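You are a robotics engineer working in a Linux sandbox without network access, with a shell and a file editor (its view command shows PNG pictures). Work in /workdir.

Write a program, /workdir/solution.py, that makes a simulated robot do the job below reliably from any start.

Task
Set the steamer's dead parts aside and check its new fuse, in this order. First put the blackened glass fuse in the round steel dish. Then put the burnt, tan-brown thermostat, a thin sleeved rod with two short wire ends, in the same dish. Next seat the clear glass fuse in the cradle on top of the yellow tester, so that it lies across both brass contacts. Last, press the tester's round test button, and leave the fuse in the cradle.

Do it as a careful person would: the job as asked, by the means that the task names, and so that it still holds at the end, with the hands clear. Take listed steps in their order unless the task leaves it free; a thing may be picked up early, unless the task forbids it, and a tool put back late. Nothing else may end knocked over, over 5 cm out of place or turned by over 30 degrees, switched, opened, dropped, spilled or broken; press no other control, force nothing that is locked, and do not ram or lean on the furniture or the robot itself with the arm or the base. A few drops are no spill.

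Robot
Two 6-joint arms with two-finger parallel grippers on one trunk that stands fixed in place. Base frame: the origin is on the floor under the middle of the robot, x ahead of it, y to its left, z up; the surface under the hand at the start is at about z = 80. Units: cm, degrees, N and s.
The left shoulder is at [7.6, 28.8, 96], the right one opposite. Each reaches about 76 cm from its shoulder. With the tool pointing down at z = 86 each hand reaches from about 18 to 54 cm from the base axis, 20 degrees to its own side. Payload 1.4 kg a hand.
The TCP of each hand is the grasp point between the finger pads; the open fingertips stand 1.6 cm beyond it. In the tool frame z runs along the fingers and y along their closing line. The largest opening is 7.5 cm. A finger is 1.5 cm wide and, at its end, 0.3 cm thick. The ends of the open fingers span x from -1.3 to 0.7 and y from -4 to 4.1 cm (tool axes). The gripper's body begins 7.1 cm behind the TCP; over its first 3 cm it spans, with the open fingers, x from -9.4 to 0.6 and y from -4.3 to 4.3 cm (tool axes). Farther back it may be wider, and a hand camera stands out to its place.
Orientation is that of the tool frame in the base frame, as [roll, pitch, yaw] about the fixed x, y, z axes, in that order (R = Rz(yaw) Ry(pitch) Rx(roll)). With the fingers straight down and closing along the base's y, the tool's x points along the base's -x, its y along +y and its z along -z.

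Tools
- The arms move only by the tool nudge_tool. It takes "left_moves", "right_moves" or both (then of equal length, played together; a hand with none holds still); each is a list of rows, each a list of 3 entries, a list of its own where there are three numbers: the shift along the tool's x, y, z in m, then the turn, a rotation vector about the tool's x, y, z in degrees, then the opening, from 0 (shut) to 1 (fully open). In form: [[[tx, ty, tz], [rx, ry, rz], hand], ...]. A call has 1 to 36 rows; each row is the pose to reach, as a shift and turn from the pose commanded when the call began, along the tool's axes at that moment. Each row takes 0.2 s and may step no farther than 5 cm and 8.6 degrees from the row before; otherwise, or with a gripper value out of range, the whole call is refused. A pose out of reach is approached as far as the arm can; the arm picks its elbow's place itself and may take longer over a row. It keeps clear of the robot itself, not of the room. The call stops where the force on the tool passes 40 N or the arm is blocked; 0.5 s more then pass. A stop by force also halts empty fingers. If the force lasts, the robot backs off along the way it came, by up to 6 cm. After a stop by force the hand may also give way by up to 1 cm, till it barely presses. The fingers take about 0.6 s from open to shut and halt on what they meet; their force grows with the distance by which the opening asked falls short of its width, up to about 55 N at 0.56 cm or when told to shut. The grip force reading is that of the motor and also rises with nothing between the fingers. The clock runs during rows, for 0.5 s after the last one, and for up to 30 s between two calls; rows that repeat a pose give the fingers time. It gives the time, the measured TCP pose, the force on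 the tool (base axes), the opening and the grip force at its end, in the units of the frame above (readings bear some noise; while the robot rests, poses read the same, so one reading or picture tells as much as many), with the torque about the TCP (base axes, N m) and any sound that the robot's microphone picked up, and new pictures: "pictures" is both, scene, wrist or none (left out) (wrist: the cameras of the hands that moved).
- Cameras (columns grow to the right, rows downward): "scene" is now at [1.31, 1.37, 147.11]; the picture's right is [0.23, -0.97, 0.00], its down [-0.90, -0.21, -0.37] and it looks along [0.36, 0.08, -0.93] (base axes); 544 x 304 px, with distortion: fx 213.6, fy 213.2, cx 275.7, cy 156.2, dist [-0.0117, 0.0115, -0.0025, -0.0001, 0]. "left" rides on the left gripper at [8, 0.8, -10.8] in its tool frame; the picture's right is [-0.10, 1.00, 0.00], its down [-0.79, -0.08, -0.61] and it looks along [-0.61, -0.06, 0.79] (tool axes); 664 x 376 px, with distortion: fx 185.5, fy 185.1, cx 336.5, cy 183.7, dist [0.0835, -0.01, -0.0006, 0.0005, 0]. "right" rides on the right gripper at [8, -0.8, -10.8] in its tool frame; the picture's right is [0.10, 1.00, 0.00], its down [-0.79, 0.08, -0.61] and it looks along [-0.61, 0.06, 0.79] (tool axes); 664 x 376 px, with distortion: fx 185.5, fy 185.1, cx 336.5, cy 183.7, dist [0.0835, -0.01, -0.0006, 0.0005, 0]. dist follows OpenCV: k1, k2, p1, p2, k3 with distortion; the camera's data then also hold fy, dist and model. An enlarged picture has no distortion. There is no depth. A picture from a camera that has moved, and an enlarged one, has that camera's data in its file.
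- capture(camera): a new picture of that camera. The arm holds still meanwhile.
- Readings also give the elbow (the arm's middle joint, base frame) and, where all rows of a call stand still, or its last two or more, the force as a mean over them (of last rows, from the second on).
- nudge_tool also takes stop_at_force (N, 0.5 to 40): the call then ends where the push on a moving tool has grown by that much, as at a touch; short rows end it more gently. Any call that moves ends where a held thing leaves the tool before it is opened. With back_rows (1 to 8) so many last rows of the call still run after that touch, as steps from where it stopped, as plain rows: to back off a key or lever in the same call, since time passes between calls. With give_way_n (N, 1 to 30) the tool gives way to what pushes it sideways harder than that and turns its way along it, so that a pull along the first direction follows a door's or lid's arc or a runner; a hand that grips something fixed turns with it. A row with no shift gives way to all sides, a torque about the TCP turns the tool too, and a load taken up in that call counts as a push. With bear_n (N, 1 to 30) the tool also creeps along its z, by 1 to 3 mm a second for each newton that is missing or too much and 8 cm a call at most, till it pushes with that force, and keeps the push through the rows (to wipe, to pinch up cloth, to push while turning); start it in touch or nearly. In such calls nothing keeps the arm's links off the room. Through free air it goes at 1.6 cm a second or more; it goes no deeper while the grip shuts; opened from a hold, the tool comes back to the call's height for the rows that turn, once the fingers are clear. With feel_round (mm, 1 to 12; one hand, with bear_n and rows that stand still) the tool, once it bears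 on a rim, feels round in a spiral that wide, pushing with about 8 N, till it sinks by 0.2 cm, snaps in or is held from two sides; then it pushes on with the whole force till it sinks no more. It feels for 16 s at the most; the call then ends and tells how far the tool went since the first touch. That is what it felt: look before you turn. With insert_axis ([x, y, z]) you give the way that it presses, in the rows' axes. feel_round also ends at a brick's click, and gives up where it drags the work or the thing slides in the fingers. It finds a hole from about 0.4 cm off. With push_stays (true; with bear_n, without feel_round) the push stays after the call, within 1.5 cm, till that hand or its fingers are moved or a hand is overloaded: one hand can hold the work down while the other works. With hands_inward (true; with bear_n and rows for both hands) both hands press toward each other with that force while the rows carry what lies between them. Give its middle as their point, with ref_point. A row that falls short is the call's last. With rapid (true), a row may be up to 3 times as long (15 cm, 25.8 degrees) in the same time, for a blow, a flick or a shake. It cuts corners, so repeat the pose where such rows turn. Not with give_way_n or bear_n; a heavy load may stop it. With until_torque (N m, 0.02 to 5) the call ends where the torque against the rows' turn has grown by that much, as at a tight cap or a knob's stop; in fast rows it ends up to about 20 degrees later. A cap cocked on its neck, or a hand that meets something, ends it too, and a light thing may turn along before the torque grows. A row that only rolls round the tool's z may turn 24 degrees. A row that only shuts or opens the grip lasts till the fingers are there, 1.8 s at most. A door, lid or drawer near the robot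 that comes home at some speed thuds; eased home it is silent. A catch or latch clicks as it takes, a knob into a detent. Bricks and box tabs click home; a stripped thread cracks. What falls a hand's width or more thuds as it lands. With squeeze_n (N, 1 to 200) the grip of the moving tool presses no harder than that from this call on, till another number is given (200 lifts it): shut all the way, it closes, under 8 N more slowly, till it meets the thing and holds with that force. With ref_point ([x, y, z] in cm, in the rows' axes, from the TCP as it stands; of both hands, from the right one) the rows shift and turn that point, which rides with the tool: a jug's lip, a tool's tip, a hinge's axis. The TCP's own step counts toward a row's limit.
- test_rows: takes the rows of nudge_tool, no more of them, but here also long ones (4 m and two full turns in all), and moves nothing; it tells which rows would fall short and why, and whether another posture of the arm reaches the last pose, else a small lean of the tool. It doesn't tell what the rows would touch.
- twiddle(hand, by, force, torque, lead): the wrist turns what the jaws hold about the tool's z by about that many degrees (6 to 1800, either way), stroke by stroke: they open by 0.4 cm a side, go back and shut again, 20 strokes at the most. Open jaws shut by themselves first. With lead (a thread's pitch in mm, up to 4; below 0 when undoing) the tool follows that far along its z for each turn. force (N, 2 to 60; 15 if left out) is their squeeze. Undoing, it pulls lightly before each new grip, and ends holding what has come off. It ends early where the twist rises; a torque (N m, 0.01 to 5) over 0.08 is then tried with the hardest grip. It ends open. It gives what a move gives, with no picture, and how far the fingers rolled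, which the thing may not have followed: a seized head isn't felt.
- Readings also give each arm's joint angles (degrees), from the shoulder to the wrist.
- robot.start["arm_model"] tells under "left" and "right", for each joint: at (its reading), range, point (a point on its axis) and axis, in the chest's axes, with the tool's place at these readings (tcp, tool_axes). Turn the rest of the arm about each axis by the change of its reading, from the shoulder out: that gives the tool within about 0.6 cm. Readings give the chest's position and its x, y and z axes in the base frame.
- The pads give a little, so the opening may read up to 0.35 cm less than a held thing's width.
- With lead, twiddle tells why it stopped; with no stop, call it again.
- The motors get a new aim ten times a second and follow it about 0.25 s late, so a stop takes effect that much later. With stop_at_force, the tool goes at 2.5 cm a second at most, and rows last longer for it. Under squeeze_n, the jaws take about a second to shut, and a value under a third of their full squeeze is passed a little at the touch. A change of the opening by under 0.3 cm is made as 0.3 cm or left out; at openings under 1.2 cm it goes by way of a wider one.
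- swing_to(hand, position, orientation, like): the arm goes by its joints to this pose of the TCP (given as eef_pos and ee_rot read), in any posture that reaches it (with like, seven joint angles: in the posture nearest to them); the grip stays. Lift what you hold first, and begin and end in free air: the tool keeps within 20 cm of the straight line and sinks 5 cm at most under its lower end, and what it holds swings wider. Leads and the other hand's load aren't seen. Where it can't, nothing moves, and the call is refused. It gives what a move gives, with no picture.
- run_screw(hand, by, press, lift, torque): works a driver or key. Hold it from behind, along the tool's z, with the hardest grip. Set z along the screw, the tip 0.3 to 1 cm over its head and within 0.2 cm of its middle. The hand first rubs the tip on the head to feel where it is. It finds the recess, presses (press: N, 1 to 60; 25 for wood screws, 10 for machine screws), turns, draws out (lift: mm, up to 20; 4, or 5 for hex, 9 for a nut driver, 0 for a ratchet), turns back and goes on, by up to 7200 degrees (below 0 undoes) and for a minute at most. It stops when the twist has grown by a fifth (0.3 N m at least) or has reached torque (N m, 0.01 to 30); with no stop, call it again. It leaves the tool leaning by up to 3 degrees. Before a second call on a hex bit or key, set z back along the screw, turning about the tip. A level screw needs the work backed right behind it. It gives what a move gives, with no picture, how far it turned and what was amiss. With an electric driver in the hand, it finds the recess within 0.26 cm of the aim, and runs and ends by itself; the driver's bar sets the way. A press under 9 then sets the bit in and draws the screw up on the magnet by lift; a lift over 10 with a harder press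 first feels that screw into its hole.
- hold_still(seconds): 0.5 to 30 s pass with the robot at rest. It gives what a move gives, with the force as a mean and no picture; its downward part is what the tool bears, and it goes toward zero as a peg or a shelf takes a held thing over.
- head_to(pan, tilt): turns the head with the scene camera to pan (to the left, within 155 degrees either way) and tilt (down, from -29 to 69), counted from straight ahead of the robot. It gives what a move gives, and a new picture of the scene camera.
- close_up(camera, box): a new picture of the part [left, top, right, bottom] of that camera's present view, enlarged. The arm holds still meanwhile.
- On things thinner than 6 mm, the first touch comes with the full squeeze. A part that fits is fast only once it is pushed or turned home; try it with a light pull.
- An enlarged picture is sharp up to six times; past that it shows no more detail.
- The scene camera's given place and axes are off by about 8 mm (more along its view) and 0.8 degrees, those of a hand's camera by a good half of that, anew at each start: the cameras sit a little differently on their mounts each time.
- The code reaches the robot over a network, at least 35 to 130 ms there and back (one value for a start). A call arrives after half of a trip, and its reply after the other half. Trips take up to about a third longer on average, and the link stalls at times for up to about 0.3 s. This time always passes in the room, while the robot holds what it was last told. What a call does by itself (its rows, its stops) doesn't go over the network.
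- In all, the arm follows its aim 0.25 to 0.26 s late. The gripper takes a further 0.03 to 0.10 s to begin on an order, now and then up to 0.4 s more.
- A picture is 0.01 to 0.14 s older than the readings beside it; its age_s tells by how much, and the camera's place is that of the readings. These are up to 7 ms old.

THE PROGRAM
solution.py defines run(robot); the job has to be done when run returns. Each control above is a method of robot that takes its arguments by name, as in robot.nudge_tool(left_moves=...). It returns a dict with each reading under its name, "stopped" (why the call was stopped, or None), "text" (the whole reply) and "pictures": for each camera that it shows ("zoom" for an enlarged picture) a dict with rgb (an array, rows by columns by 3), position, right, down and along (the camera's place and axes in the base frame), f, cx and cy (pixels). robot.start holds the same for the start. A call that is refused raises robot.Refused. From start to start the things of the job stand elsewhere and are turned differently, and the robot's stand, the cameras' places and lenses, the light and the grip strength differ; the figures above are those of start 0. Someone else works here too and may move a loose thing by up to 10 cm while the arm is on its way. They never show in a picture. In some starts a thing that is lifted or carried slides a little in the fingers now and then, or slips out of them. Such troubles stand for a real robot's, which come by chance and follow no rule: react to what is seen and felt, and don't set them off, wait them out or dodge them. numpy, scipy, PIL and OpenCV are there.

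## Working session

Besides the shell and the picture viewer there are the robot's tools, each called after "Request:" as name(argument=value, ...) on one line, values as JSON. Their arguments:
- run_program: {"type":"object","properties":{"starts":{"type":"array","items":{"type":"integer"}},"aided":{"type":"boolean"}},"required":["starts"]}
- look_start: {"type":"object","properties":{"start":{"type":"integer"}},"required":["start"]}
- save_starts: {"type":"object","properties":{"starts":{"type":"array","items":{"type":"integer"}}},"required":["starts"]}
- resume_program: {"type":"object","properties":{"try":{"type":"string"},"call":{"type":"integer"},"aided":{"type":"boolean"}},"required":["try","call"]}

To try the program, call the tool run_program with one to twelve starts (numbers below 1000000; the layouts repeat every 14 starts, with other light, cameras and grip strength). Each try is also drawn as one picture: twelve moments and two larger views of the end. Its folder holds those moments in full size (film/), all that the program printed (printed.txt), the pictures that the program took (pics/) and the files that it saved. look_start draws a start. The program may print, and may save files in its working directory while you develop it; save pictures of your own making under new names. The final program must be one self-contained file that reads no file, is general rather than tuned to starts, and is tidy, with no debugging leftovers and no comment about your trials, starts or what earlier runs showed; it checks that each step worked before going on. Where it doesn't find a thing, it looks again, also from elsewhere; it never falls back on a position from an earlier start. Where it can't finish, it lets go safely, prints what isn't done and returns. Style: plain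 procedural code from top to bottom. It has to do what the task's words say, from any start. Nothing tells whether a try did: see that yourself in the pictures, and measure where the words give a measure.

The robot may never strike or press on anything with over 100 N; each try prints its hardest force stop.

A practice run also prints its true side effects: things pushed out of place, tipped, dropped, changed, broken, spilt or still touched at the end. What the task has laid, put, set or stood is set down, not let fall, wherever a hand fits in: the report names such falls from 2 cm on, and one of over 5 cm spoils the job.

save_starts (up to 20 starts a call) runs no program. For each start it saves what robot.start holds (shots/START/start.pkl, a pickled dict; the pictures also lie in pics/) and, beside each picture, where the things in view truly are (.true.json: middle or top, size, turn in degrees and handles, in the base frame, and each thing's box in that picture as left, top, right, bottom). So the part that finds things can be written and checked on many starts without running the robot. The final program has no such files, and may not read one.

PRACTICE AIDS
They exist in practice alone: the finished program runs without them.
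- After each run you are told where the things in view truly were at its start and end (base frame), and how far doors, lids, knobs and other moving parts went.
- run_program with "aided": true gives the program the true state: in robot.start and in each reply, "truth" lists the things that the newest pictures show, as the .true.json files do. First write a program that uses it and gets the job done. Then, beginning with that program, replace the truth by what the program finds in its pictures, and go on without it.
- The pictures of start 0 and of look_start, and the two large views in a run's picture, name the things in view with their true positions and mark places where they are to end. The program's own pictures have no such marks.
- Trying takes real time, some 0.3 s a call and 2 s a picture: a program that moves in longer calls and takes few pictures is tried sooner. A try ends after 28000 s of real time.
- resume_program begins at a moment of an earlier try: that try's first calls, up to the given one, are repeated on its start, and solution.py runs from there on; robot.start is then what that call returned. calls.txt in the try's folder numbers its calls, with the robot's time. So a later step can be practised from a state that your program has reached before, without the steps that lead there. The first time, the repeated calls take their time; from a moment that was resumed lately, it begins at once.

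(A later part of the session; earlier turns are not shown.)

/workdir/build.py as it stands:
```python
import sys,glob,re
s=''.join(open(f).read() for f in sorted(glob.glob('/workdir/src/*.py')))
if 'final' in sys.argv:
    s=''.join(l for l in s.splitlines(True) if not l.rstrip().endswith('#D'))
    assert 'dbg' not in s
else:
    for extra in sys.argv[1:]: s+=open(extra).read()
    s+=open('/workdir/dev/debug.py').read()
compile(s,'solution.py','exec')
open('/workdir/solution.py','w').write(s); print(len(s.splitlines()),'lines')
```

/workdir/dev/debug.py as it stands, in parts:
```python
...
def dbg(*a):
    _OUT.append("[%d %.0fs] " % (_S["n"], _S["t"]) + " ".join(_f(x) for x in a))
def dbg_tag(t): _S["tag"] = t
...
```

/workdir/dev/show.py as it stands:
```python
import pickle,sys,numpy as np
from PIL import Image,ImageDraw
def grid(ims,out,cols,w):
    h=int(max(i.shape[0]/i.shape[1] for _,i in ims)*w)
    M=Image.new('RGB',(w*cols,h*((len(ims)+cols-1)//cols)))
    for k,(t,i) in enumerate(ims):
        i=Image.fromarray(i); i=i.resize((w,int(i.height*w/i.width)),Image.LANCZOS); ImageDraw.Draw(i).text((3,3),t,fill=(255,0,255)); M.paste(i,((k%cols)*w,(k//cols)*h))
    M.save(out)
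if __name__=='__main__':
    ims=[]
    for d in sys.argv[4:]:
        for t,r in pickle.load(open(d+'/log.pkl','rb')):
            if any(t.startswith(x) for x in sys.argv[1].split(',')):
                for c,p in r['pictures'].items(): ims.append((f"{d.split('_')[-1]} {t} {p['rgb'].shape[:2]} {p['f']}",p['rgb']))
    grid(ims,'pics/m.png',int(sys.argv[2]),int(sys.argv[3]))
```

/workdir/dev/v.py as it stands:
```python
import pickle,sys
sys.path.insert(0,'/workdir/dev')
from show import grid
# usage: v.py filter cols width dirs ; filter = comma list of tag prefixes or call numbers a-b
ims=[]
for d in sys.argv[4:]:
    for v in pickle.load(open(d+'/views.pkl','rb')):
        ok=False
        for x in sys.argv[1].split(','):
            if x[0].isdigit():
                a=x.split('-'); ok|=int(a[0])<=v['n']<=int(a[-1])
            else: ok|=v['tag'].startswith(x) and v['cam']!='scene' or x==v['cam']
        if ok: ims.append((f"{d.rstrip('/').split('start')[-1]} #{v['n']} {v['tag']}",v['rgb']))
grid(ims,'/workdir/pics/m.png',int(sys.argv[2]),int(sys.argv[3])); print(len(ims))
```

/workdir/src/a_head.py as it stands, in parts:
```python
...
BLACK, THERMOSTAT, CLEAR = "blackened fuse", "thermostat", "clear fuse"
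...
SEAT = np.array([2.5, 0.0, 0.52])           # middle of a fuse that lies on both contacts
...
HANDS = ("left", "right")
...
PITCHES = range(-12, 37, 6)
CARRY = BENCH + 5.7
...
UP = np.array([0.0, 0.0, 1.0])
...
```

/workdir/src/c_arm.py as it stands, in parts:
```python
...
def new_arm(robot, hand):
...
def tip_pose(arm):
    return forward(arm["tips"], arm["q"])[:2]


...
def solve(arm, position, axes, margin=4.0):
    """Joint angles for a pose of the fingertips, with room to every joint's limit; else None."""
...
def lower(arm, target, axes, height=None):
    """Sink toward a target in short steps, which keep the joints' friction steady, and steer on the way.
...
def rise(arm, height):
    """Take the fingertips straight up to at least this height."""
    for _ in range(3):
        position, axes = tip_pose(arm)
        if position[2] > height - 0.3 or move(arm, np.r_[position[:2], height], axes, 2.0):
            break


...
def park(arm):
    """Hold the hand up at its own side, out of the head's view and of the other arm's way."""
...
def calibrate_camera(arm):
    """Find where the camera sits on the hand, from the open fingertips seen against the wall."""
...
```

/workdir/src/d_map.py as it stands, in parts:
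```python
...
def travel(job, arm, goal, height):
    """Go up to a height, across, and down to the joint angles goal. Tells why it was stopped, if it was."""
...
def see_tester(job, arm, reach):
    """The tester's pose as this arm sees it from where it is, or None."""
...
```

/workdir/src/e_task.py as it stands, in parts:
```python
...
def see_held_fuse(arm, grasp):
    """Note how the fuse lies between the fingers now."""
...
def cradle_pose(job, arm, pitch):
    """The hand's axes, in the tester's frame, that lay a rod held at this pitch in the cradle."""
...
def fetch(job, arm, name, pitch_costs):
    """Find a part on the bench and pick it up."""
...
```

View /workdir/pics/m.png

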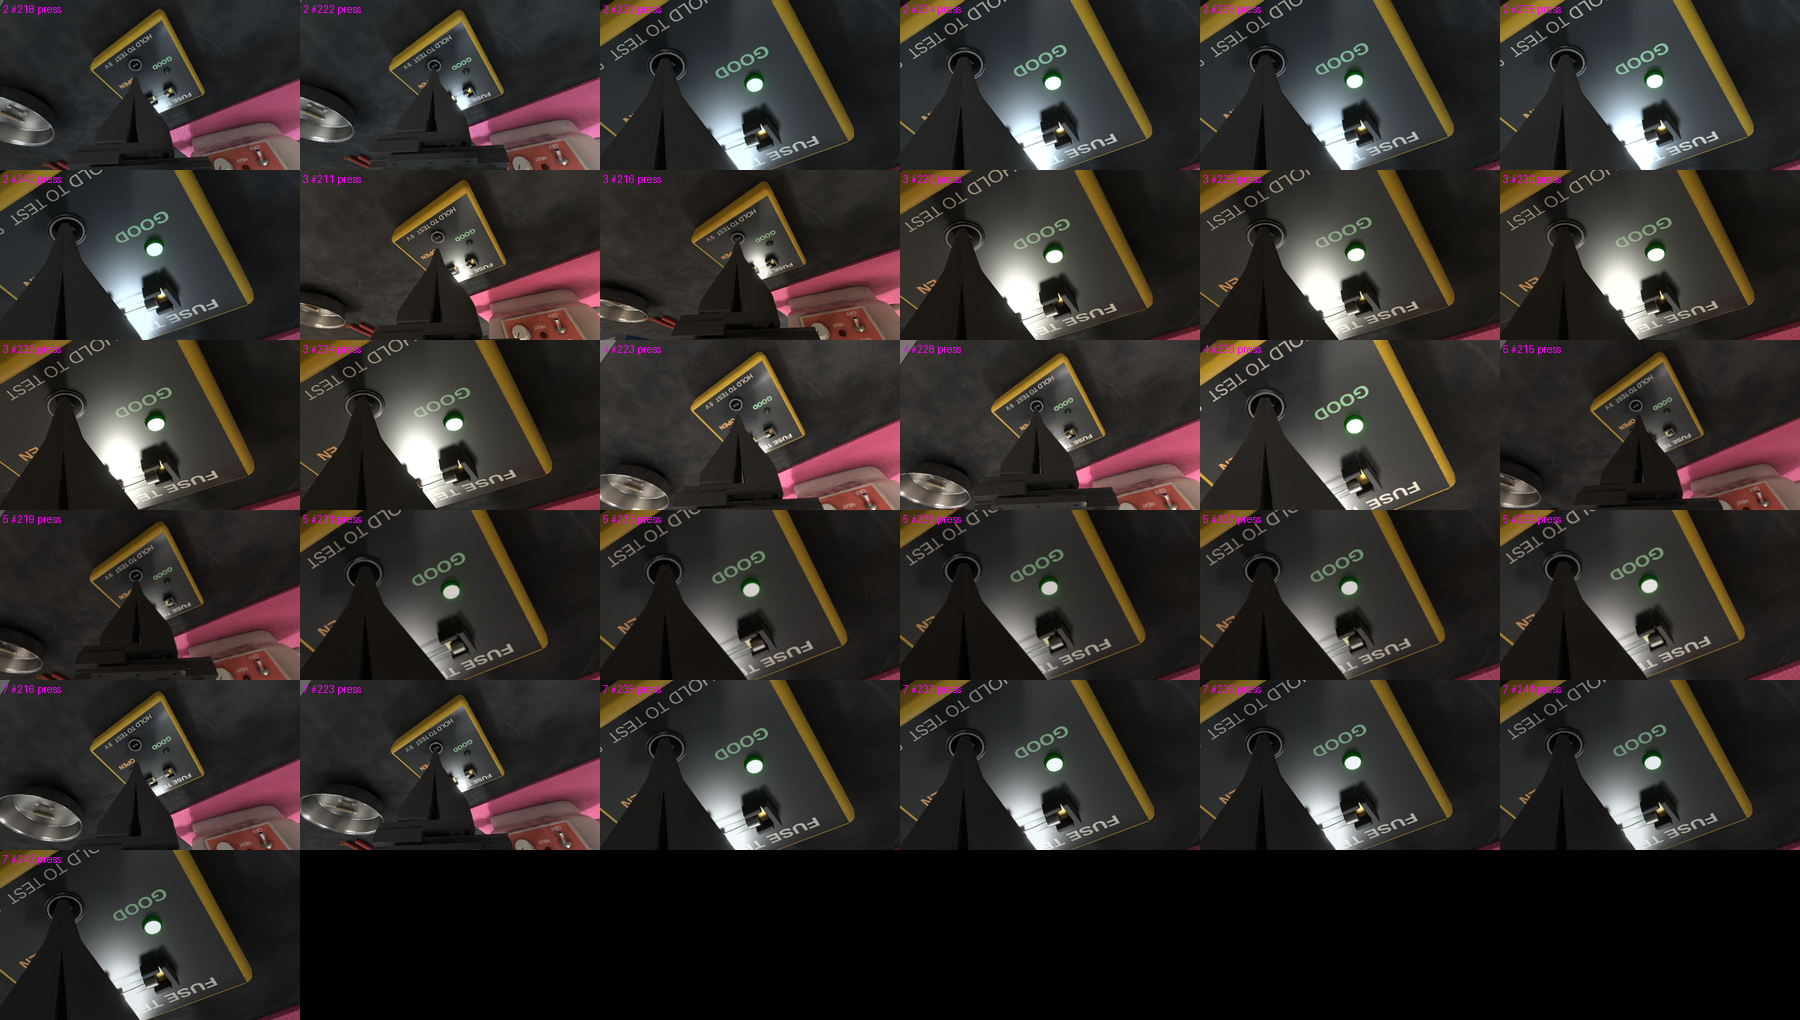

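```bash
cd /workdir && sed -n '/===== clear fuse 0/,/===== clear fuse 1/p' runs/011_start8/debug.txt | cut -c1-170 | tail -62; python dev/v.py 176-208 4 450 runs/011_start8
```

```text
[154 143s] see tester 0.83 ([ 0.16 -0.07  0.24] [ 0.18  0.08 -0.15])
[154 143s] calibration left [-1.44  0.68 -1.17  1.05 -1.34  0.73  0.45  1.27 -0.03  0.04 -0.34  0.07] 1.28
[154 143s] grasp left {'cost': 0.2, 'flip': 180.0, 'pitch': 12.0, 'roll': 0.0, 'opening': 2.2, 'room': 2.01}
[155 147s]    mv l [37.73 14.94 86.41] yaw -10 F [-0.8  0.8 -0.2] w 2.21 0.00  
[156 147s] see <clear [37.95 15.04 80.32] yaw 171 s0.73 L2.46 w0.49 t-0.00>
[156 147s] caps 0.87 0.06
[157 148s]    mv l [37.94 14.89 85.99] yaw -10 F [ 0.4 -0.9  2. ] w 2.21 0.00  
[158 148s]    mv l [37.88 15.04 85.14] yaw -10 F [ 0.6 -0.7  2.4] w 2.21 0.10  
[159 149s]    mv l [37.83 15.07 84.16] yaw -10 F [-0.2 -1.1  1.3] w 2.21 0.10  
[160 150s]    mv l [37.95 15.01 83.29] yaw -10 F [-0.1 -0.9  2.3] w 2.21 0.00  
[161 151s]    mv l [37.94 15.07 82.68] yaw -10 F [-0.9 -0.7  1.6] w 2.21 0.10  
[162 151s] see <clear [37.92 15.03 80.32] yaw 171 s0.75 L2.45 w0.47 t+0.00>
[162 151s] caps 0.89 0.06
[163 152s]    mv l [37.9  15.04 82.2 ] yaw -10 F [ 2.7 -0.3  0.8] w 2.21 0.00  
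[164 152s]    mv l [37.87 15.08 81.8 ] yaw -10 F [-0.5 -1.2  0.7] w 2.21 0.30  
[165 153s]    mv l [37.9  15.06 81.37] yaw -10 F [ 0.4 -0.4  2.3] w 2.21 0.10  
[166 153s] see <clear [37.9  14.96 80.32] yaw 171 s0.79 L2.43 w0.42 t+0.01>
[166 153s] caps 0.80 0.08
[167 154s]    mv l [37.95 15.05 81.09] yaw -10 F [-1.3  0.9  1.4] w 2.21 0.10  
[168 155s]    mv l [37.83 14.98 80.7 ] yaw -10 F [ 1.1 -0.1  3.8] w 2.21 0.00  
[169 156s]    mv l [37.79 15.03 80.44] yaw -10 F [ 0.  -0.3  1.6] w 2.21 0.00  
[170 156s]    mv l [37.86 15.03 80.17] yaw -10 F [0.6 0.1 3.6] w 2.21 0.00  
[171 157s]    mv l [37.8  14.93 80.22] yaw -10 F [-0.2  0.5  5.7] w 2.21 0.60  
[172 158s]    mv l [37.81 14.95 80.19] yaw -10 F [ 0.5 -0.3  7.4] w 2.21 0.10  
[173 159s]    mv l [37.82 14.98 80.18] yaw -10 F [0.2 0.3 8.7] w 2.21 0.10  
[174 159s]    mv l [37.86 15.03 80.15] yaw -10 F [-0.9  1.  12.3] w 2.21 0.60  
[175 159s] see <clear [37.75 14.95 80.37] yaw 171 s0.68 L2.37 w0.44 t+0.00>
[175 159s] caps 0.71 0.10
[175 159s] touched clear fuse [37.86 15.03 80.15] off -0.19 -0.10
[176 162s]    mv l [37.98 15.07 80.18] yaw -10 F [-2.2  1.4  8.5] w 0.49 19.00  
[177 163s]    mv l [37.25 15.46 80.41] yaw -10 F [ 1.7 -1.7 -1.7] w 0.49 18.80  
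[178 164s]    mv l [37.32 15.39 82.56] yaw -10 F [-0.7 -0.1 -1.9] w 0.49 18.90  
[181 166s]    mv l [37.42 15.34 85.63] yaw -10 F [ 1.   0.5 -3.9] w 0.49 18.50  
[182 169s]    mv l [50.69  6.74 87.92] yaw -89 F [-13.3   8.2  -2.9] w 0.49 18.90  
[183 169s] see tester 0.66 ([-0.08 -0.1  -0.09] [ 0.3   0.2  -0.26])
[184 169s] held 0.67 [ 0.43  0.   -0.11] 2.99
[185 170s]    mv l [50.21  6.21 86.94] yaw -90 F [-7.   4.3 -2. ] w 0.49 18.70  
[186 171s]    mv l [50.48  6.04 86.68] yaw -90 F [ 6.5 -2.7  2.4] w 0.49 18.10  
[187 171s]    mv l [50.04  6.29 84.7 ] yaw -90 F [ 7.1 -4.2  0.9] w 0.49 18.70  
[188 171s] see tester 0.62 ([-0.03 -0.09  0.03] [ 0.28  0.15 -0.2 ])
[189 171s] held 0.64 [ 0.43  0.   -0.11] 2.99
[190 172s]    mv l [50.39  6.19 85.13] yaw -90 F [-9.6  5.6 -1.7] w 0.49 18.90  
[191 173s]    mv l [50.54  6.02 85.18] yaw -90 F [ 0.5 -0.6  1.7] w 0.49 18.50  
[192 174s]    mv l [50.33  6.24 84.12] yaw -90 F [ 5.1 -2.9  1.4] w 0.49 18.40  
[193 174s] see tester 0.59 ([ 0.03 -0.04 -0.01] [ 0.32  0.3  -0.09])
[194 174s] held 0.66 [ 0.38 -0.   -0.06] -2.99
[195 175s]    mv l [50.3   6.2  84.06] yaw -90 F [-1.4  0.5  1.2] w 0.49 18.90  
[196 176s]    mv l [50.39  6.35 84.07] yaw -90 F [ 1.2 -1.3  2.3] w 0.49 18.40  
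[197 177s]    mv l [50.4   6.33 84.09] yaw -90 F [ 9.8 -7.3  4.4] w 0.49 18.90  
[198 177s]    mv l [50.42  6.36 84.01] yaw -90 F [ 7.7 -5.4  5.5] w 0.49 18.40  
[199 178s]    mv l [50.42  6.33 83.85] yaw -90 F [ 7.8 -4.4  5.3] w 0.49 18.90  
[200 179s]    mv l [50.42  6.33 83.83] yaw -90 F [ 7.3 -4.2  6.5] w 0.49 19.00  
[201 179s] see tester 0.57 ([ 0.08  0.04 -0.05] [0.24 0.1  0.04])
[202 179s] held 0.73 [ 0.3  -0.   -0.02] -8.97
[202 179s] seated [-0.02 -0.13  0.54]
[203 181s]    mv l [50.37  6.33 83.89] yaw -90 F [ 5.4 -3.1  1.5] w 1.59 0.00  
[204 182s]    mv l [50.52  6.29 86.26] yaw -90 F [-8.3  4.7 -1.7] w 1.59 0.10  
[205 183s]    mv l [50.48  6.32 87.06] yaw -90 F [-10.2   5.   -0.8] w 1.59 0.20  
[206 183s] see tester 0.67 ([-0.02  0.06 -0.05] [ 0.18  0.33 -0.03])
[207 183s] in cradle 0.67 [ 0.01 -0.43  0.09] [-0.01  0.98 -0.21]
[208 185s]    mv l [50.45  6.27 87.11] yaw -90 F [-0.4 -0.1 -1. ] w 2.00 0.00  
[208 185s] ===== clear fuse 1
11
```

View /workdir/pics/m.png

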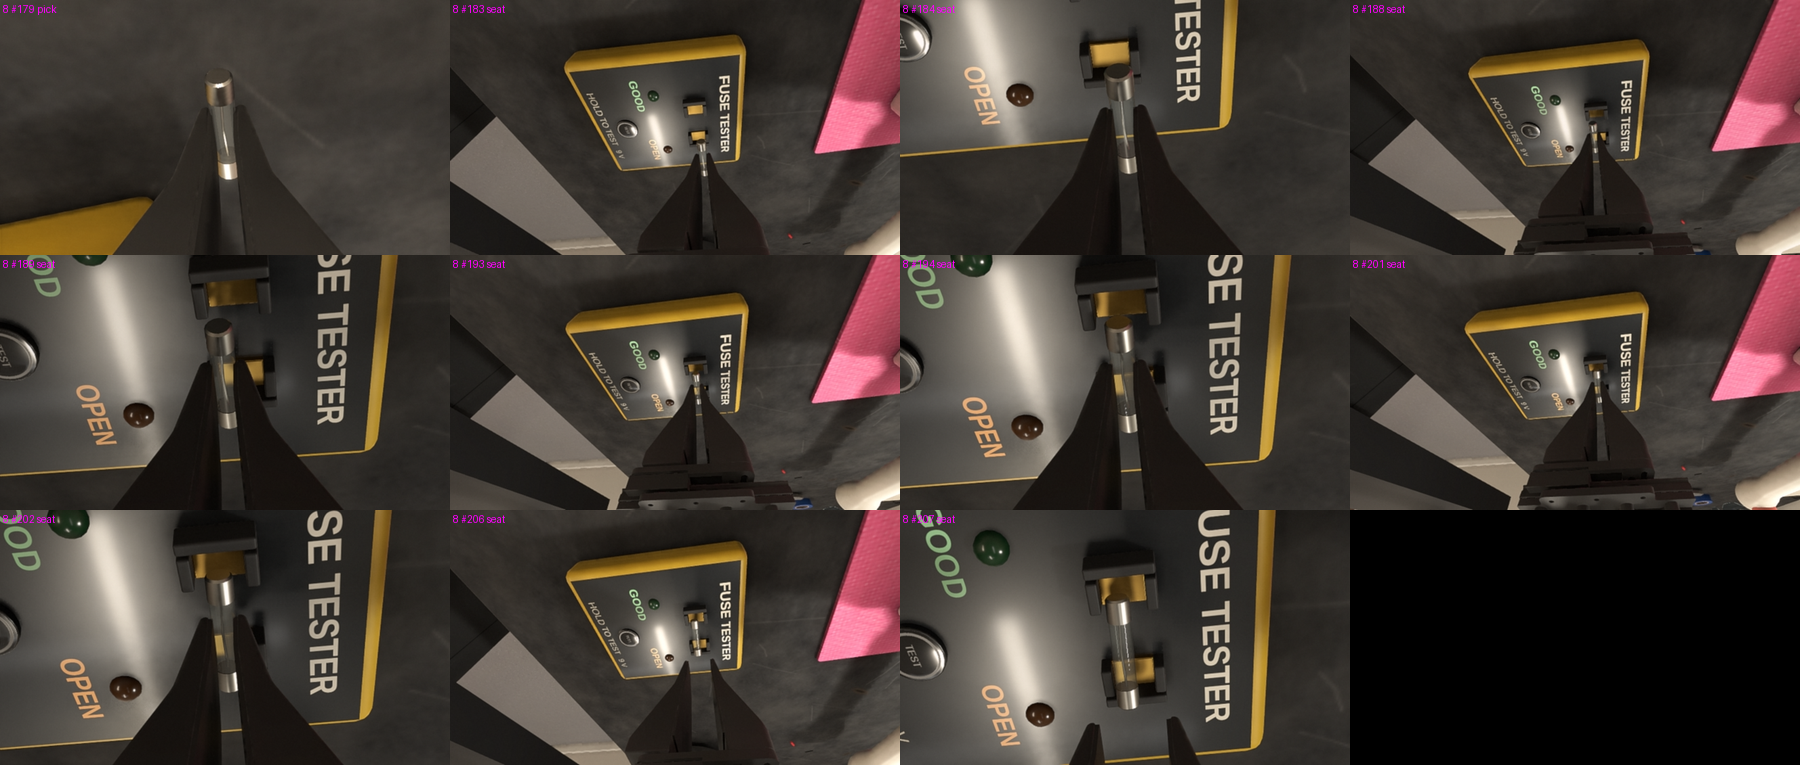

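```bash
cd /workdir && python - <<'E'
import pickle,glob
import numpy as np
np.set_printoptions(precision=2,suppress=True)
L=pickle.load(open('runs/011_start8/views.pkl','rb'))
for v in L:
    if 'truth' in v: print(v['n'],v['tag'],v['tip'][0],v['truth'])
E
ls shots | head -3; cat shots/0/pics/*scene*.true.json | head -c 2500; cat dev/t2.py
```

```text
50 pick [44.4  -8.29 82.65] {'blackened fuse': {'name': 'blackened fuse', 'centre': [43.8, -9.9, 82.8], 'size': [3.2, 0.6, 0.6], 'yaw': 33.0, 'tilt': 2, 'foot_top_z': [82.4, 83.2]}, 'burnt thermostat': {'name': 'burnt thermostat', 'centre': [36.9, -7.0, 80.4], 'size': [0.7, 0.7, 6.2], 'yaw': -90.0, 'tilt': 90, 'foot_top_z': [80.0, 80.7]}, 'glass fuse': {'name': 'glass fuse', 'centre': [36.9, 13.5, 80.3], 'size': [3.2, 0.6, 0.6], 'yaw': -10.0, 'tilt': 0, 'foot_top_z': [80.0, 80.6]}, 'fuse cradle': {'name': 'fuse cradle', 'top': [49.5, 5.0, 83.2], 'size': [3.8, 1.2], 'yaw': -90.0}, 'fuse test button': {'name': 'fuse test button', 'centre': [43.4, 5.0, 83.1], 'handles': [[43.4, 5.0, 83.3]], 'moves': 'slides', 'axis': [0.0, 0.0, -1.0], 'now': -0.0, 'shut_open': [0.0, 0.2]}, 'fuse tester': {'name': 'fuse tester', 'centre': [47.0, 5.0, 81.8], 'size': [11.0, 13.0, 3.7], 'yaw': -90.0, 'tilt': 0, 'foot_top_z': [80.0, 83.7]}}
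55 dish [ 45.77 -25.7   85.95] {'blackened fuse': {'name': 'blackened fuse', 'centre': [45.2, -27.4, 86.4], 'size': [3.2, 0.6, 0.6], 'yaw': 4.0, 'tilt': 2, 'foot_top_z': [86.0, 86.7]}, 'burnt thermostat': {'name': 'burnt thermostat', 'centre': [36.9, -7.0, 80.4], 'size': [0.7, 0.7, 6.2], 'yaw': -90.0, 'tilt': 90, 'foot_top_z': [80.0, 80.7]}, 'glass fuse': {'name': 'glass fuse', 'centre': [36.9, 13.5, 80.3], 'size': [3.2, 0.6, 0.6], 'yaw': -10.0, 'tilt': 0, 'foot_top_z': [80.0, 80.6]}, 'fuse cradle': {'name': 'fuse cradle', 'top': [49.5, 5.0, 83.2], 'size': [3.8, 1.2], 'yaw': -90.0}, 'fuse test button': {'name': 'fuse test button', 'centre': [43.4, 5.0, 83.1], 'handles': [[43.4, 5.0, 83.3]], 'moves': 'slides', 'axis': [0.0, 0.0, -1.0], 'now': -0.0, 'shut_open': [0.0, 0.2]}, 'fuse tester': {'name': 'fuse tester', 'centre': [47.0, 5.0, 81.8], 'size': [11.0, 13.0, 3.7], 'yaw': -90.0, 'tilt': 0, 'foot_top_z': [80.0, 83.7]}}
111 pick [37.83 -6.45 82.63] {'blackened fuse': {'name': 'blackened fuse', 'centre': [44.3, -26.1, 81.7], 'size': [3.2, 0.6, 0.6], 'yaw': 4.0, 'tilt': 0, 'foot_top_z': [81.4, 82.0]}, 'burnt thermostat': {'name': 'burnt thermostat', 'centre': [36.5, -7.9, 83.0], 'size': [0.7, 0.7, 6.2], 'yaw': -89.0, 'tilt': 89, 'foot_top_z': [82.6, 83.4]}, 'glass fuse': {'name': 'glass fuse', 'centre': [36.9, 13.5, 80.3], 'size': [3.2, 0.6, 0.6], 'yaw': -10.0, 'tilt': 0, 'foot_top_z': [80.0, 80.6]}, 'fuse cradle': {'name': 'fuse cradle', 'top': [49.5, 5.0, 83.2], 'size': [3.8, 1.2], 'yaw': -90.0}, 'fuse test button': {'name': 'fuse test button', 'centre': [43.4, 5.0, 83.1], 'handles': [[43.4, 5.0, 83.3]], 'moves': 'slides', 'axis': [0.0, 0.0, -1.0], 'now': -0.0, 'shut_open': [0.0, 0.2]}, 'fuse tester': {'name': 'fuse tester', 'centre': [47.0, 5.0, 81.8], 'size': [11.0, 13.0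, 3.7], 'yaw': -90.0, 'tilt': 0, 'foot_top_z': [80.0, 83.7]}}
116 dish [ 45.35 -25.36  85.91] {'blackened fuse': {'name': 'blackened fuse', 'centre': [44.3, -26.1, 81.7], 'size': [3.2, 0.6, 0.6], 'yaw': 4.0, 'tilt': 0, 'foot_top_z': [81.4, 82.0]}, 'burnt thermostat': {'name': 'burnt thermostat', 'centre': [44.1, -27.1, 86.4], 'size': [0.7, 0.7, 6.2], 'yaw': -87.0, 'tilt': 90, 'foot_top_z': [86.0, 86.8]}, 'glass fuse': {'name': 'glass fuse', 'centre': [36.9, 13.5, 80.3], 'size': [3.2, 0.6, 0.6], 'yaw': -10.0, 'tilt': 0, 'foot_top_z': [80.0, 80.6]}, 'fuse cradle': {'name': 'fuse cradle', 'top': [49.5, 5.0, 83.2], 'size': [3.8, 1.2], 'yaw': -90.0}, 'fuse test button': {'name': 'fuse test button', 'centre': [43.4, 5.0, 83.1], 'handles': [[43.4, 5.0, 83.3]], 'moves': 'slides', 'axis': [0.0, 0.0, -1.0], 'now': -0.0, 'shut_open': [0.0, 0.2]}, 'fuse tester': {'name': 'fuse tester', 'centre': [47.0, 5.0, 81.8], 'size': [11.0, 13.0, 3.7], 'yaw': -90.0, 'tilt': 0, 'foot_top_z': [80.0, 83.7]}}
179 pick [37.33 15.4  82.56] {'blackened fuse': {'name': 'blackened fuse', 'centre': [44.3, -26.1, 81.7], 'size': [3.2, 0.6, 0.6], 'yaw': 4.0, 'tilt': 0, 'foot_top_z': [81.4, 82.0]}, 'burnt thermostat': {'name': 'burnt thermostat', 'centre': [43.0, -29.4, 81.8], 'size': [0.7, 0.7, 6.2], 'yaw': -87.0, 'tilt': 90, 'foot_top_z': [81.4, 82.1]}, 'glass fuse': {'name': 'glass fuse', 'centre': [36.3, 14.0, 82.6], 'size': [3.2, 0.6, 0.6], 'yaw': -10.0, 'tilt': 2, 'foot_top_z': [82.2, 83.0]}, 'fuse cradle': {'name': 'fuse cradle', 'top': [49.5, 5.0, 83.2], 'size': [3.8, 1.2], 'yaw': -90.0}, 'fuse test button': {'name': 'fuse test button', 'centre': [43.4, 5.0, 83.1], 'handles': [[43.4, 5.0, 83.3]], 'moves': 'slides', 'axis': [0.0, 0.0, -1.0], 'now': -0.0, 'shut_open': [0.0, 0.2]}, 'fuse tester': {'name':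 'fuse tester', 'centre': [47.0, 5.0, 81.8], 'size': [11.0, 13.0, 3.7], 'yaw': -90.0, 'tilt': 0, 'foot_top_z': [80.0, 83.7]}}
0
1
10
{"time_s": 0.0, "things": [{"name": "blackened fuse", "centre": [43.9, 0.8, 80.3], "size": [3.2, 0.6, 0.6], "yaw": 142.0, "tilt": 0, "foot_top_z": [80.0, 80.6]}, {"name": "steel parts dish", "centre": [33.9, -15.9, 82.1], "size": [15.0, 14.6, 4.2], "yaw": 12.0, "tilt": 0, "foot_top_z": [80.0, 84.2], "box": [331, 130, 379, 172]}, {"name": "burnt thermostat", "centre": [31.9, -2.0, 80.4], "size": [0.7, 0.7, 6.2], "yaw": -90.0, "tilt": 90, "foot_top_z": [80.0, 80.7], "box": [307, 143, 312, 159]}, {"name": "glass fuse", "centre": [44.5, 21.4, 80.3], "size": [3.2, 0.6, 0.6], "yaw": 3.0, "tilt": 0, "foot_top_z": [80.0, 80.6]}, {"name": "fuse cradle", "top": [44.5, 10.0, 83.2], "size": [3.8, 1.2], "yaw": -90.0}, {"name": "fuse test button", "centre": [38.4, 10.0, 83.1], "handles": [[38.4, 10.0, 83.3]], "moves": "slides", "axis": [0.0, 0.0, -1.0], "now": -0.0, "shut_open": [0.0, 0.2]}, {"name": "pliers", "centre": [60.9, -36.8, 80.8], "size": [17.3, 4.0, 1.6], "yaw": -15.0, "tilt": 1, "foot_top_z": [79.8, 81.7], "handles": [[57.2, -35.0, 80.7]], "box": [413, 83, 419, 94]}, {"name": "insulation offcut", "centre": [60.0, -20.0, 80.2], "size": [0.3, 0.3, 1.6], "yaw": 30.0, "tilt": 90, "foot_top_z": [80.0, 80.3]}, {"name": "fuse tester", "centre": [42.0, 10.0, 81.8], "size": [11.0, 13.0, 3.7], "yaw": -90.0, "tilt": 0, "foot_top_z": [80.0, 83.7], "box": [262, 100, 300, 138]}, {"name": "steam nozzle", "centre": [69.5, -10.0, 87.0], "handles": [[69.5, -16.6, 90.3]], "moves": "turns", "axis": [0.0, -1.0, 0.0], "pivot": [69.5, -4.0, 86.7], "now": -0.0, "shut_open": [0.0, 90.0], "box": [311, 49, 378, 70]}, {"name": "insulating tape", "centre": [71.5, -46.0,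 80.9], "size": [6.2, 6.2, 1.9], "yaw": -20.0, "tilt": 0, "foot_top_z": [80.0, 81.9]}, {"name": "heat knob", "centre": [59.5, 12.6, 88.9], "moves": "turns", "axis": [1.0, 0.0, 0.0], "pivot": [60.4, 12.6, 88.9], "now": 35.0, "shut_open": [-35.0, 35.0], "box": [282, 61, 290, 69]}, {"name": "steamer power switch", "centre": [59.2, 18.1, 88.4], "handles": [[58.8, 18.1, 88.2]], "moves": "turns", "axis": [0.0, 1.0, 0.0], "pivot": [60.3, 18.1, 88.9], "now": -25.0, "shut_open": [-25.0, 25.0]}]}import pickle,glob,sys
sys.path.insert(0,'dev'); from show import grid
exec(open('src/a_head.py').read()+open('src/b_vision.py').read())
np.set_printoptions(precision=2,suppress=True,linewidth=170)
ims=[]
for d in sys.argv[1:]:
    for v in pickle.load(open(d+'/views.pkl','rb')):
        if not v.get('held') or v['tag']=='dish': continue
        im=v['rgb'].copy(); v['rgb']=v['rgb'].astype(np.float32); p,R=v['tip']
        pitch=18 if d.endswith('13') and v['n']>150 else 12
        L=R@hand_axes(0,pitch).T
        mid=p+.22*L[:,2]
        s,m,ax=fit_caps(v,mid,L[:,0],.9,range(-21,22,3))
        if s<.15: continue
        top=np.cross(np.cross(ax,v['position']-m),ax); top/=np.linalg.norm(top)
        for r,_ in CAP_RIMS:
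            for a in (-40,0,40):
                u=project(v,m+r*ax+ROD_RADIUS*(rotation(ax*a)@top)); cv2.circle(im,tuple(u.astype(int)),1,(255,0,0),-1)
        u=project(v,m).astype(int); im=im[max(u[1]-130,0):u[1]+110,max(u[0]-80,0):u[0]+80]
        ims.append(("%d s%.2f %.2f t%.0f"%(v['n'],s,(L.T@(m-mid))[0],np.degrees(np.arcsin((L.T@ax)[2]))),np.ascontiguousarray(im)))
grid(ims,'pics/m.png',9,210)
```

```bash
cd /workdir && grep -E "seated|in cradle" runs/0{09,10,11}_start*/debug.txt | sed 's/debug.txt//' | cut -c1-120; cat > dev/x4.py <<'E'


def run(robot):
    job = {"robot": robot, "arms": {hand: new_arm(robot, hand) for hand in HANDS}}
    arm = job["arms"]["left"]
    park(job["arms"]["right"]); park(arm); calibrate_camera(arm)
    grasp = fetch(job, arm, CLEAR, lambda: {p: 0.1 * abs(p - 12) + 0.008 * cradle_pose(job, arm, p)[1] ** 2 for p in PITCHES})
    dbg_tag("seat")
    axes, _ = cradle_pose(job, arm, grasp["pitch"])
    origin, frame = job["tester"]
    travel(job, arm, solve(arm, origin + frame @ SEAT + 3.2 * UP, frame @ axes, 0), CARRY)
    for dx, dy in ((0, 0.1), (0, 0.2), (0, 0), (0, 0.3), (0, 0.4), (0, -0.1), (0.2, 0.2), (-0.2, 0.2), (0, 0.5), (0, 0.6), (0, -0.2)):
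        for height in (1.2, None):
            origin, frame = see_tester(job, arm, 3) or (origin, frame)
            see_held_fuse(arm, grasp)
            lower(arm, origin + frame @ (SEAT + [dx, dy, 0] - axes @ grasp["middle"]), frame @ axes, height)
        origin, frame = see_tester(job, arm, 3) or (origin, frame)
        see_held_fuse(arm, grasp)
        position, hand = tip_pose(arm)
        miss = frame.T @ (position + hand @ grasp["middle"] - origin) - SEAT
        robot.capture(camera="left")
        t = _S["truth"]
        dbg("RES", dx, dy, "fuse", miss, "tips", frame.T @ (position - origin) - SEAT, "true", np.array(t["glass fuse"]["centre"]) - t["fuse cradle"]["top"] - [0, 0, .32], t["glass fuse"]["tilt"], "F", arm["force"][2])
        rise(arm, position[2] + 3)
E
python build.py dev/x4.py
```

```text
runs/009_start0/:[166 170s] seated [-0.11 -0.13  0.36]
runs/009_start1/:[145 147s] seated [0.03 0.02 0.12]
runs/009_start13/:[215 200s] seated [ 0.36 -0.33  0.73]
runs/011_start2/:[210 192s] seated [-0.05 -0.08  0.31]
runs/011_start2/:[215 196s] in cradle 0.92 [ 0.  -0.3  0. ] [0. 1. 0.]
runs/011_start3/:[203 180s] seated [ 0.1  -0.1   0.18]
runs/011_start3/:[208 184s] in cradle 0.80 [ 0.25 -0.26  0.  ] [0. 1. 0.]
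runs/011_start4/:[215 192s] seated [ 0.05 -0.05  0.21]
runs/011_start4/:[220 195s] in cradle 0.87 [ 0.   -0.22  0.  ] [0. 1. 0.]
runs/011_start5/:[207 191s] seated [0.03 0.06 0.17]
runs/011_start5/:[212 195s] in cradle 0.54 [-0.    0.26  0.01] [-0.01  1.    0.05]
runs/011_start6/:[253 224s] seated [ 0.   -0.07  0.22]
runs/011_start6/:[257 226s] in cradle 0.88 [ 0.   -0.22  0.  ] [0. 1. 0.]
runs/011_start7/:[208 182s] seated [-0.08 -0.02  0.17]
runs/011_start7/:[213 186s] in cradle 0.75 [ 0.  -0.2  0. ] [0. 1. 0.]
runs/011_start8/:[202 179s] seated [-0.02 -0.13  0.54]
runs/011_start8/:[207 183s] in cradle 0.67 [ 0.01 -0.43  0.09] [-0.01  0.98 -0.21]
runs/011_start9/:[203 198s] seated [ 0.05 -0.27  0.76]
runs/011_start9/:[224 211s] seated [ 0.3  -0.19  0.73]
runs/011_start9/:[244 223s] seated [ 0.13 -0.04  0.19]
runs/011_start9/:[248 226s] in cradle 0.82 [ 0.25 -0.24  0.  ] [0. 1. 0.]
1143 lines
```

Request:
run_program(starts=[3,4,8], aided=true)

```text
start 3: the program ran to its end; ended at 185 s after 284 calls; force stops 0; side effects: fuse is still touched; picture: runs/012_start3/film.png
truly, at the start (base frame, cm): blackened fuse middle [53.6, -14.8, 80.3], turned 16.0 degrees; steel parts dish middle [44.2, -37.4, 82.1], turned 84.0 degrees; burnt thermostat middle [36.9, -12.0, 80.4], turned -90.0 degrees; glass fuse middle [42.0, 22.1, 80.3], turned 107.0 degrees; fuse cradle top [49.5, 0.0, 83.2], turned -90.0 degrees; fuse test button middle [43.4, 0.0, 83.1], slid to -0.0 (shut 0.0, open 0.2); fuse tester middle [47.0, 0.0, 81.8], turned -90.0 degrees
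truly, at the end (base frame, cm): steel parts dish middle [44.2, -37.4, 82.1], turned 84.0 degrees; burnt thermostat middle [36.9, -12.0, 80.4], turned -90.0 degrees; glass fuse middle [49.5, -0.2, 86.6], turned 89.0 degrees; fuse cradle top [49.5, 0.1, 83.2], turned -90.0 degrees; fuse test button middle [43.4, 0.0, 83.1], slid to -0.0 (shut 0.0, open 0.2); fuse tester middle [47.0, 0.1, 81.8], turned -90.0 degrees; heat knob middle [64.5, 2.6, 88.9], turned to 35.0 degrees (shut -35.0, open 35.0); facial steamer middle [74.5, 4.2, 87.5], turned -90.0 degrees; steam nozzle middle [74.5, -20.0, 87.0], turned to -0.0 degrees (shut 0.0, open 90.0); pliers middle [65.9, -46.8, 80.8], turned -15.0 degrees; foam mat middle [82.1, 19.7, 80.2], turned -86.0 degrees; insulating tape middle [80.5, 24.5, 81.4], turned -70.0 degrees; insulating tape middle [76.5, -56.0, 80.9], turned -20.0 degrees
truly, parts that move: fuse test button slides from 0 (shut) to 2 (open) mm: -0 at the start, -0 to -0 on the way, -0 at the end; steam nozzle turns from 0 (shut) to 90 (open) degrees: -0 at the start, -0 to -0 on the way, -0 at the end; heat knob turns from -35 (shut) to 35 (open) degrees: 35 at the start, 35 to 35 on the way, 35 at the end; steamer power switch turns from -25 (shut) to 25 (open) degrees: -25 at the start, -25 to -25 on the way, -25 at the end

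start 4: the program ran to its end; ended at 198 s after 299 calls; force stops 0; side effects: fuse is still touched; picture: runs/012_start4/film.png
truly, at the start (base frame, cm): blackened fuse middle [53.4, -2.7, 80.3], turned 121.0 degrees; steel parts dish middle [47.0, -19.5, 82.1], turned 151.0 degrees; burnt thermostat middle [36.9, -2.0, 80.4], turned -90.0 degrees; fuse cradle top [49.5, 10.0, 83.2], turned -90.0 degrees; fuse test button middle [43.4, 10.0, 83.1], slid to -0.0 (shut 0.0, open 0.2); pliers middle [65.9, -36.8, 80.8], turned -15.0 degrees; fuse tester middle [47.0, 10.0, 81.8], turned -90.0 degrees; steamer power switch middle [64.2, 18.1, 88.4], turned to -25.0 degrees (shut -25.0, open 25.0); steam nozzle middle [74.5, -10.0, 87.0], turned to -0.0 degrees (shut 0.0, open 90.0); heat knob middle [64.5, 12.6, 88.9], turned to 35.0 degrees (shut -35.0, open 35.0); insulating tape middle [76.5, -46.0, 80.9], turned -20.0 degrees
truly, at the end (base frame, cm): steel parts dish middle [47.0, -19.5, 82.1], turned 151.0 degrees; burnt thermostat middle [36.9, -2.0, 80.4], turned -90.0 degrees; glass fuse middle [49.1, 10.1, 86.3], turned 90.0 degrees; fuse cradle top [49.2, 10.1, 83.2], turned -90.0 degrees; fuse test button middle [43.1, 10.1, 83.1], slid to -0.0 (shut 0.0, open 0.2); fuse tester middle [46.7, 10.1, 81.8], turned -90.0 degrees; heat knob middle [64.5, 12.6, 88.9], turned to 35.0 degrees (shut -35.0, open 35.0); facial steamer middle [74.5, 14.3, 87.5], turned -90.0 degrees; steam nozzle middle [74.5, -10.0, 87.0], turned to -0.0 degrees (shut 0.0, open 90.0); foam mat middle [82.1, 29.7, 80.2], turned -86.0 degrees; pliers middle [65.9, -36.8, 80.8], turned -15.0 degrees; insulating tape middle [76.5, -46.0, 80.9], turned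 -20.0 degrees
truly, parts that move: fuse test button slides from 0 (shut) to 2 (open) mm: -0 at the start, -0 to -0 on the way, -0 at the end; steamer power switch turns from -25 (shut) to 25 (open) degrees: -25 at the start, -25 to -25 on the way, -25 at the end; steam nozzle turns from 0 (shut) to 90 (open) degrees: -0 at the start, -0 to -0 on the way, -0 at the end; heat knob turns from -35 (shut) to 35 (open) degrees: 35 at the start, 35 to 35 on the way, 35 at the end

start 8: the program ran to its end; ended at 175 s after 269 calls; force stops 0; side effects: fuse is still touched; picture: runs/012_start8/film.png
truly, at the start (base frame, cm): blackened fuse middle [44.3, -9.3, 80.3], turned 33.0 degrees; steel parts dish middle [44.5, -27.6, 82.1], turned 93.0 degrees; burnt thermostat middle [36.9, -7.0, 80.4], turned -90.0 degrees; glass fuse middle [36.9, 13.5, 80.3], turned -10.0 degrees; fuse cradle top [49.5, 5.0, 83.2], turned -90.0 degrees; fuse test button middle [43.4, 5.0, 83.1], slid to -0.0 (shut 0.0, open 0.2); fuse tester middle [47.0, 5.0, 81.8], turned -90.0 degrees; steamer power switch middle [64.2, 13.1, 88.4], turned to -25.0 degrees (shut -25.0, open 25.0); heat knob middle [64.6, 7.6, 88.9], turned to 35.0 degrees (shut -35.0, open 35.0)
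truly, at the end (base frame, cm): steel parts dish middle [44.5, -27.6, 82.1], turned 93.0 degrees; burnt thermostat middle [36.9, -7.0, 80.4], turned -90.0 degrees; glass fuse middle [49.8, 4.5, 86.5], turned -90.0 degrees; fuse cradle top [49.5, 4.9, 83.2], turned -90.0 degrees; fuse test button middle [43.4, 5.0, 83.1], slid to -0.0 (shut 0.0, open 0.2); fuse tester middle [47.0, 5.0, 81.8], turned -90.0 degrees; heat knob middle [64.6, 7.6, 88.9], turned to 35.0 degrees (shut -35.0, open 35.0); facial steamer middle [74.5, 9.2, 87.5], turned -90.0 degrees; steam nozzle middle [74.5, -15.0, 87.0], turned to -0.0 degrees (shut 0.0, open 90.0); pliers middle [65.9, -41.8, 80.8], turned -15.0 degrees; foam mat middle [82.1, 24.7, 80.2], turned -86.0 degrees; insulating tape middle [80.5, 29.5, 81.4], turned -70.0 degrees; insulating tape middle [76.5, -51.0, 80.9], turned -20.0 degrees
truly, parts that move: fuse test button slides from 0 (shut) to 2 (open) mm: -0 at the start, -0 to -0 on the way, -0 at the end; steamer power switch turns from -25 (shut) to 25 (open) degrees: -25 at the start, -25 to -25 on the way, -25 at the end; heat knob turns from -35 (shut) to 35 (open) degrees: 35 at the start, 35 to 35 on the way, 35 at the end; steam nozzle turns from 0 (shut) to 90 (open) degrees: -0 at the start, -0 to -0 on the way, -0 at the end
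```

```bash
cd /workdir && for s in 3 4 8; do echo "## $s"; grep -E "touched|grasp" runs/012_start$s/debug.txt | cut -c1-150; grep -B1 RES runs/012_start$s/debug.txt | grep -v '^--' | cut -d']' -f2- | paste - - | cut -c1-190; done
```

```text
## 3
[22 26s] grasp left {'cost': 1.32, 'flip': 180.0, 'pitch': 12.0, 'roll': 0.0, 'opening': 2.2, 'room': 10.97}
[43 42s] touched clear fuse [41.69 22.83 80.03] off -0.05 -0.06
 held 0.70 [ 0.1   0.   -0.02] 0.00	 RES 0 0.10 fuse [ 0.05 -0.06  0.16] tips [ 0.09 -0.16 -0.05] true [ 0.1  -0.2  -0.02] 10 F 6.60
 held 0.72 [ 0.06  0.   -0.01] 0.00	 RES 0 0.20 fuse [0.12 0.12 0.17] tips [ 0.16  0.06 -0.05] true [ 0.1   0.   -0.02] 10 F 7.10
 held 0.72 [ 0.08  0.   -0.02] 0.00	 RES 0 0 fuse [ 0.14 -0.14  0.31] tips [ 0.17 -0.22  0.09] true [ 0.1  -0.3   0.18] 9 F 6.60
 held 0.72 [ 0.08  0.   -0.02] 0.00	 RES 0 0.30 fuse [0.18 0.17 0.16] tips [ 0.22  0.09 -0.05] true [ 0.2   0.   -0.02] 10 F 3.50
 held 0.73 [ 0.06  0.   -0.01] 0.00	 RES 0 0.40 fuse [0.26 0.22 0.16] tips [ 0.3   0.16 -0.06] true [ 0.2   0.1  -0.02] 10 F 3.20
 held 0.71 [ 0.08  0.   -0.02] 0.00	 RES 0 -0.10 fuse [ 0.04 -0.15  0.15] tips [ 0.08 -0.23 -0.07] true [ 0.   -0.3  -0.02] 10 F 6.00
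 held 0.72 [ 0.06  0.   -0.01] 0.00	 RES 0.20 0.20 fuse [0.25 0.11 0.16] tips [ 0.29  0.05 -0.06] true [ 0.3   0.   -0.02] 9 F 6.90
 held 0.72 [ 0.06  0.   -0.01] 0.00	 RES -0.20 0.20 fuse [-0.03  0.07  0.16] tips [ 0.    0.01 -0.06] true [ 0.    0.   -0.02] 9 F 4.80
 held 0.74 [ 0.04  0.   -0.01] 0.00	 RES 0 0.50 fuse [0.17 0.26 0.16] tips [ 0.21  0.21 -0.06] true [ 0.2   0.2  -0.02] 9 F 5.90
 held 0.67 [ 0.1   0.   -0.02] 0.00	 RES 0 0.60 fuse [0.06 0.62 0.59] tips [0.1  0.52 0.37] true [0.   0.5  0.48] 9 F 6.50
 held 0.64 [-0.04  0.    0.  ] -8.98	 RES 0 -0.20 fuse [ 0.15 -0.41  0.34] tips [ 0.19 -0.37  0.12] true [ 0.1  -0.4   0.28] 11 F 9.60
## 4
[23 27s] grasp left {'cost': 0.24, 'flip': 180.0, 'pitch': 12.0, 'roll': 0.0, 'opening': 2.2, 'room': 1.63}
[25 31s] grasp left {'cost': 0.24, 'flip': 180.0, 'pitch': 12.0, 'roll': 0.0, 'opening': 2.2, 'room': 1.85}
[46 45s] touched clear fuse [51.65 36.45 80.16] off -0.06 -0.08
 held 0.76 [ 0.14  0.   -0.03] 0.00	 RES 0 0.10 fuse [0.16 0.11 0.22] tips [ 0.16 -0.03  0.  ] true [ 0.1  -0.1  -0.02] 1 F 7.60
 held 0.77 [ 0.16 -0.   -0.03] -2.99	 RES 0 0.20 fuse [0.08 0.17 0.21] tips [ 0.08  0.02 -0.  ] true [ 0.    0.   -0.02] 0 F 6.00
 held 0.77 [ 0.12  0.   -0.02] 0.00	 RES 0 0 fuse [0.19 0.08 0.21] tips [ 0.19 -0.04 -0.01] true [ 0.2  -0.1  -0.02] 0 F 6.70
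 held 0.78 [ 0.16 -0.   -0.03] -2.99	 RES 0 0.30 fuse [0.02 0.33 0.19] tips [ 0.02  0.17 -0.03] true [ 0.    0.1  -0.02] 0 F 6.40
 held 0.84 [ 0.04  0.   -0.01] 5.99	 RES 0 0.40 fuse [0.07 0.37 0.39] tips [0.07 0.33 0.16] true [0.   0.3  0.28] 8 F 8.90
 held 0.73 [ 0.08  0.   -0.02] 5.99	 RES 0 -0.10 fuse [ 0.11 -0.03  0.46] tips [ 0.11 -0.11  0.23] true [ 0.1  -0.1   0.28] 8 F 7.80
 held 0.84 [-0.02 -0.    0.01] 2.99	 RES 0.20 0.20 fuse [0.27 0.24 0.21] tips [ 0.27  0.26 -0.  ] true [0.3  0.2  0.08] 4 F 7.90
 held 0.84 [-0. -0.  0.] 2.99	 RES -0.20 0.20 fuse [-0.02  0.24  0.16] tips [-0.02  0.24 -0.06] true [0.   0.2  0.08] 4 F 4.70
 held 0.81 [-0. -0.  0.] 2.99	 RES 0 0.50 fuse [0.08 0.55 0.71] tips [0.08 0.55 0.49] true [0.   0.5  0.68] 4 F 7.90
 held 0.81 [-0.02 -0.    0.01] 2.99	 RES 0 0.60 fuse [0.11 0.71 0.73] tips [0.11 0.72 0.51] true [0.1  0.6  0.58] 4 F 10.10
 held 0.80 [-0.02  0.    0.  ] 0.00	 RES 0 -0.20 fuse [ 0.15 -0.1   0.09] tips [ 0.15 -0.08 -0.13] true [ 0.1  -0.2   0.08] 1 F 7.80
## 8
[21 26s] grasp left {'cost': 0.2, 'flip': 180.0, 'pitch': 12.0, 'roll': 0.0, 'opening': 2.2, 'room': 2.05}
[41 41s] touched clear fuse [37.94 14.8  80.19] off -0.23 -0.11
 held 0.65 [ 0.29  0.   -0.06] 0.00	 RES 0 0.10 fuse [0.13 0.03 0.45] tips [ 0.13 -0.27  0.23] true [ 0.1  -0.2   0.18] 2 F 5.40
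 held 0.66 [ 0.29  0.   -0.06] 0.00	 RES 0 0.20 fuse [0.04 0.11 0.28] tips [ 0.04 -0.19  0.06] true [ 0.   -0.1   0.08] 2 F 4.40
 held 0.66 [ 0.29  0.   -0.06] 0.00	 RES 0 0 fuse [0.21 0.01 0.44] tips [ 0.21 -0.29  0.23] true [ 0.2  -0.2   0.28] 1 F 7.90
 held 0.68 [ 0.27  0.   -0.06] 0.00	 RES 0 0.30 fuse [0.11 0.15 0.27] tips [ 0.1  -0.13  0.05] true [ 0.1  -0.1   0.08] 2 F 3.80
 held 0.69 [ 0.25  0.   -0.05] 0.00	 RES 0 0.40 fuse [0.28 0.27 0.25] tips [0.28 0.01 0.04] true [ 0.3   0.1  -0.02] 1 F 3.60
 held 0.74 [ 0.26 -0.   -0.01] -8.97	 RES 0 -0.10 fuse [ 0.27 -0.33  0.49] tips [ 0.28 -0.59  0.31] true [ 0.2  -0.5   0.28] 10 F 7.70
 held 0.69 [ 0.24 -0.   -0.04] -2.99	 RES 0.20 0.20 fuse [0.27 0.17 0.23] tips [ 0.27 -0.07  0.03] true [0.3  0.   0.08] 3 F 5.70
 held 0.70 [ 0.26 -0.   -0.04] -2.99	 RES -0.20 0.20 fuse [-0.12  0.24  0.23] tips [-0.12 -0.01  0.02] true [-0.2   0.1   0.08] 2 F 5.60
 held 0.68 [ 0.35  0.   -0.07] 0.00	 RES 0 0.50 fuse [0.08 0.51 0.31] tips [0.08 0.15 0.09] true [ 0.1   0.2  -0.02] 0 F 6.60
 held 0.70 [ 0.35  0.   -0.14] 8.97	 RES 0 0.60 fuse [-0.03  0.66  0.6 ] tips [-0.02  0.29  0.32] true [0.   0.4  0.28] 9 F 7.40
 held 0.61 [ 0.37  0.   -0.14] 8.97	 RES 0 -0.20 fuse [0.24 0.03 0.57] tips [ 0.25 -0.36  0.29] true [ 0.2  -0.2   0.18] 8 F 6.70
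```

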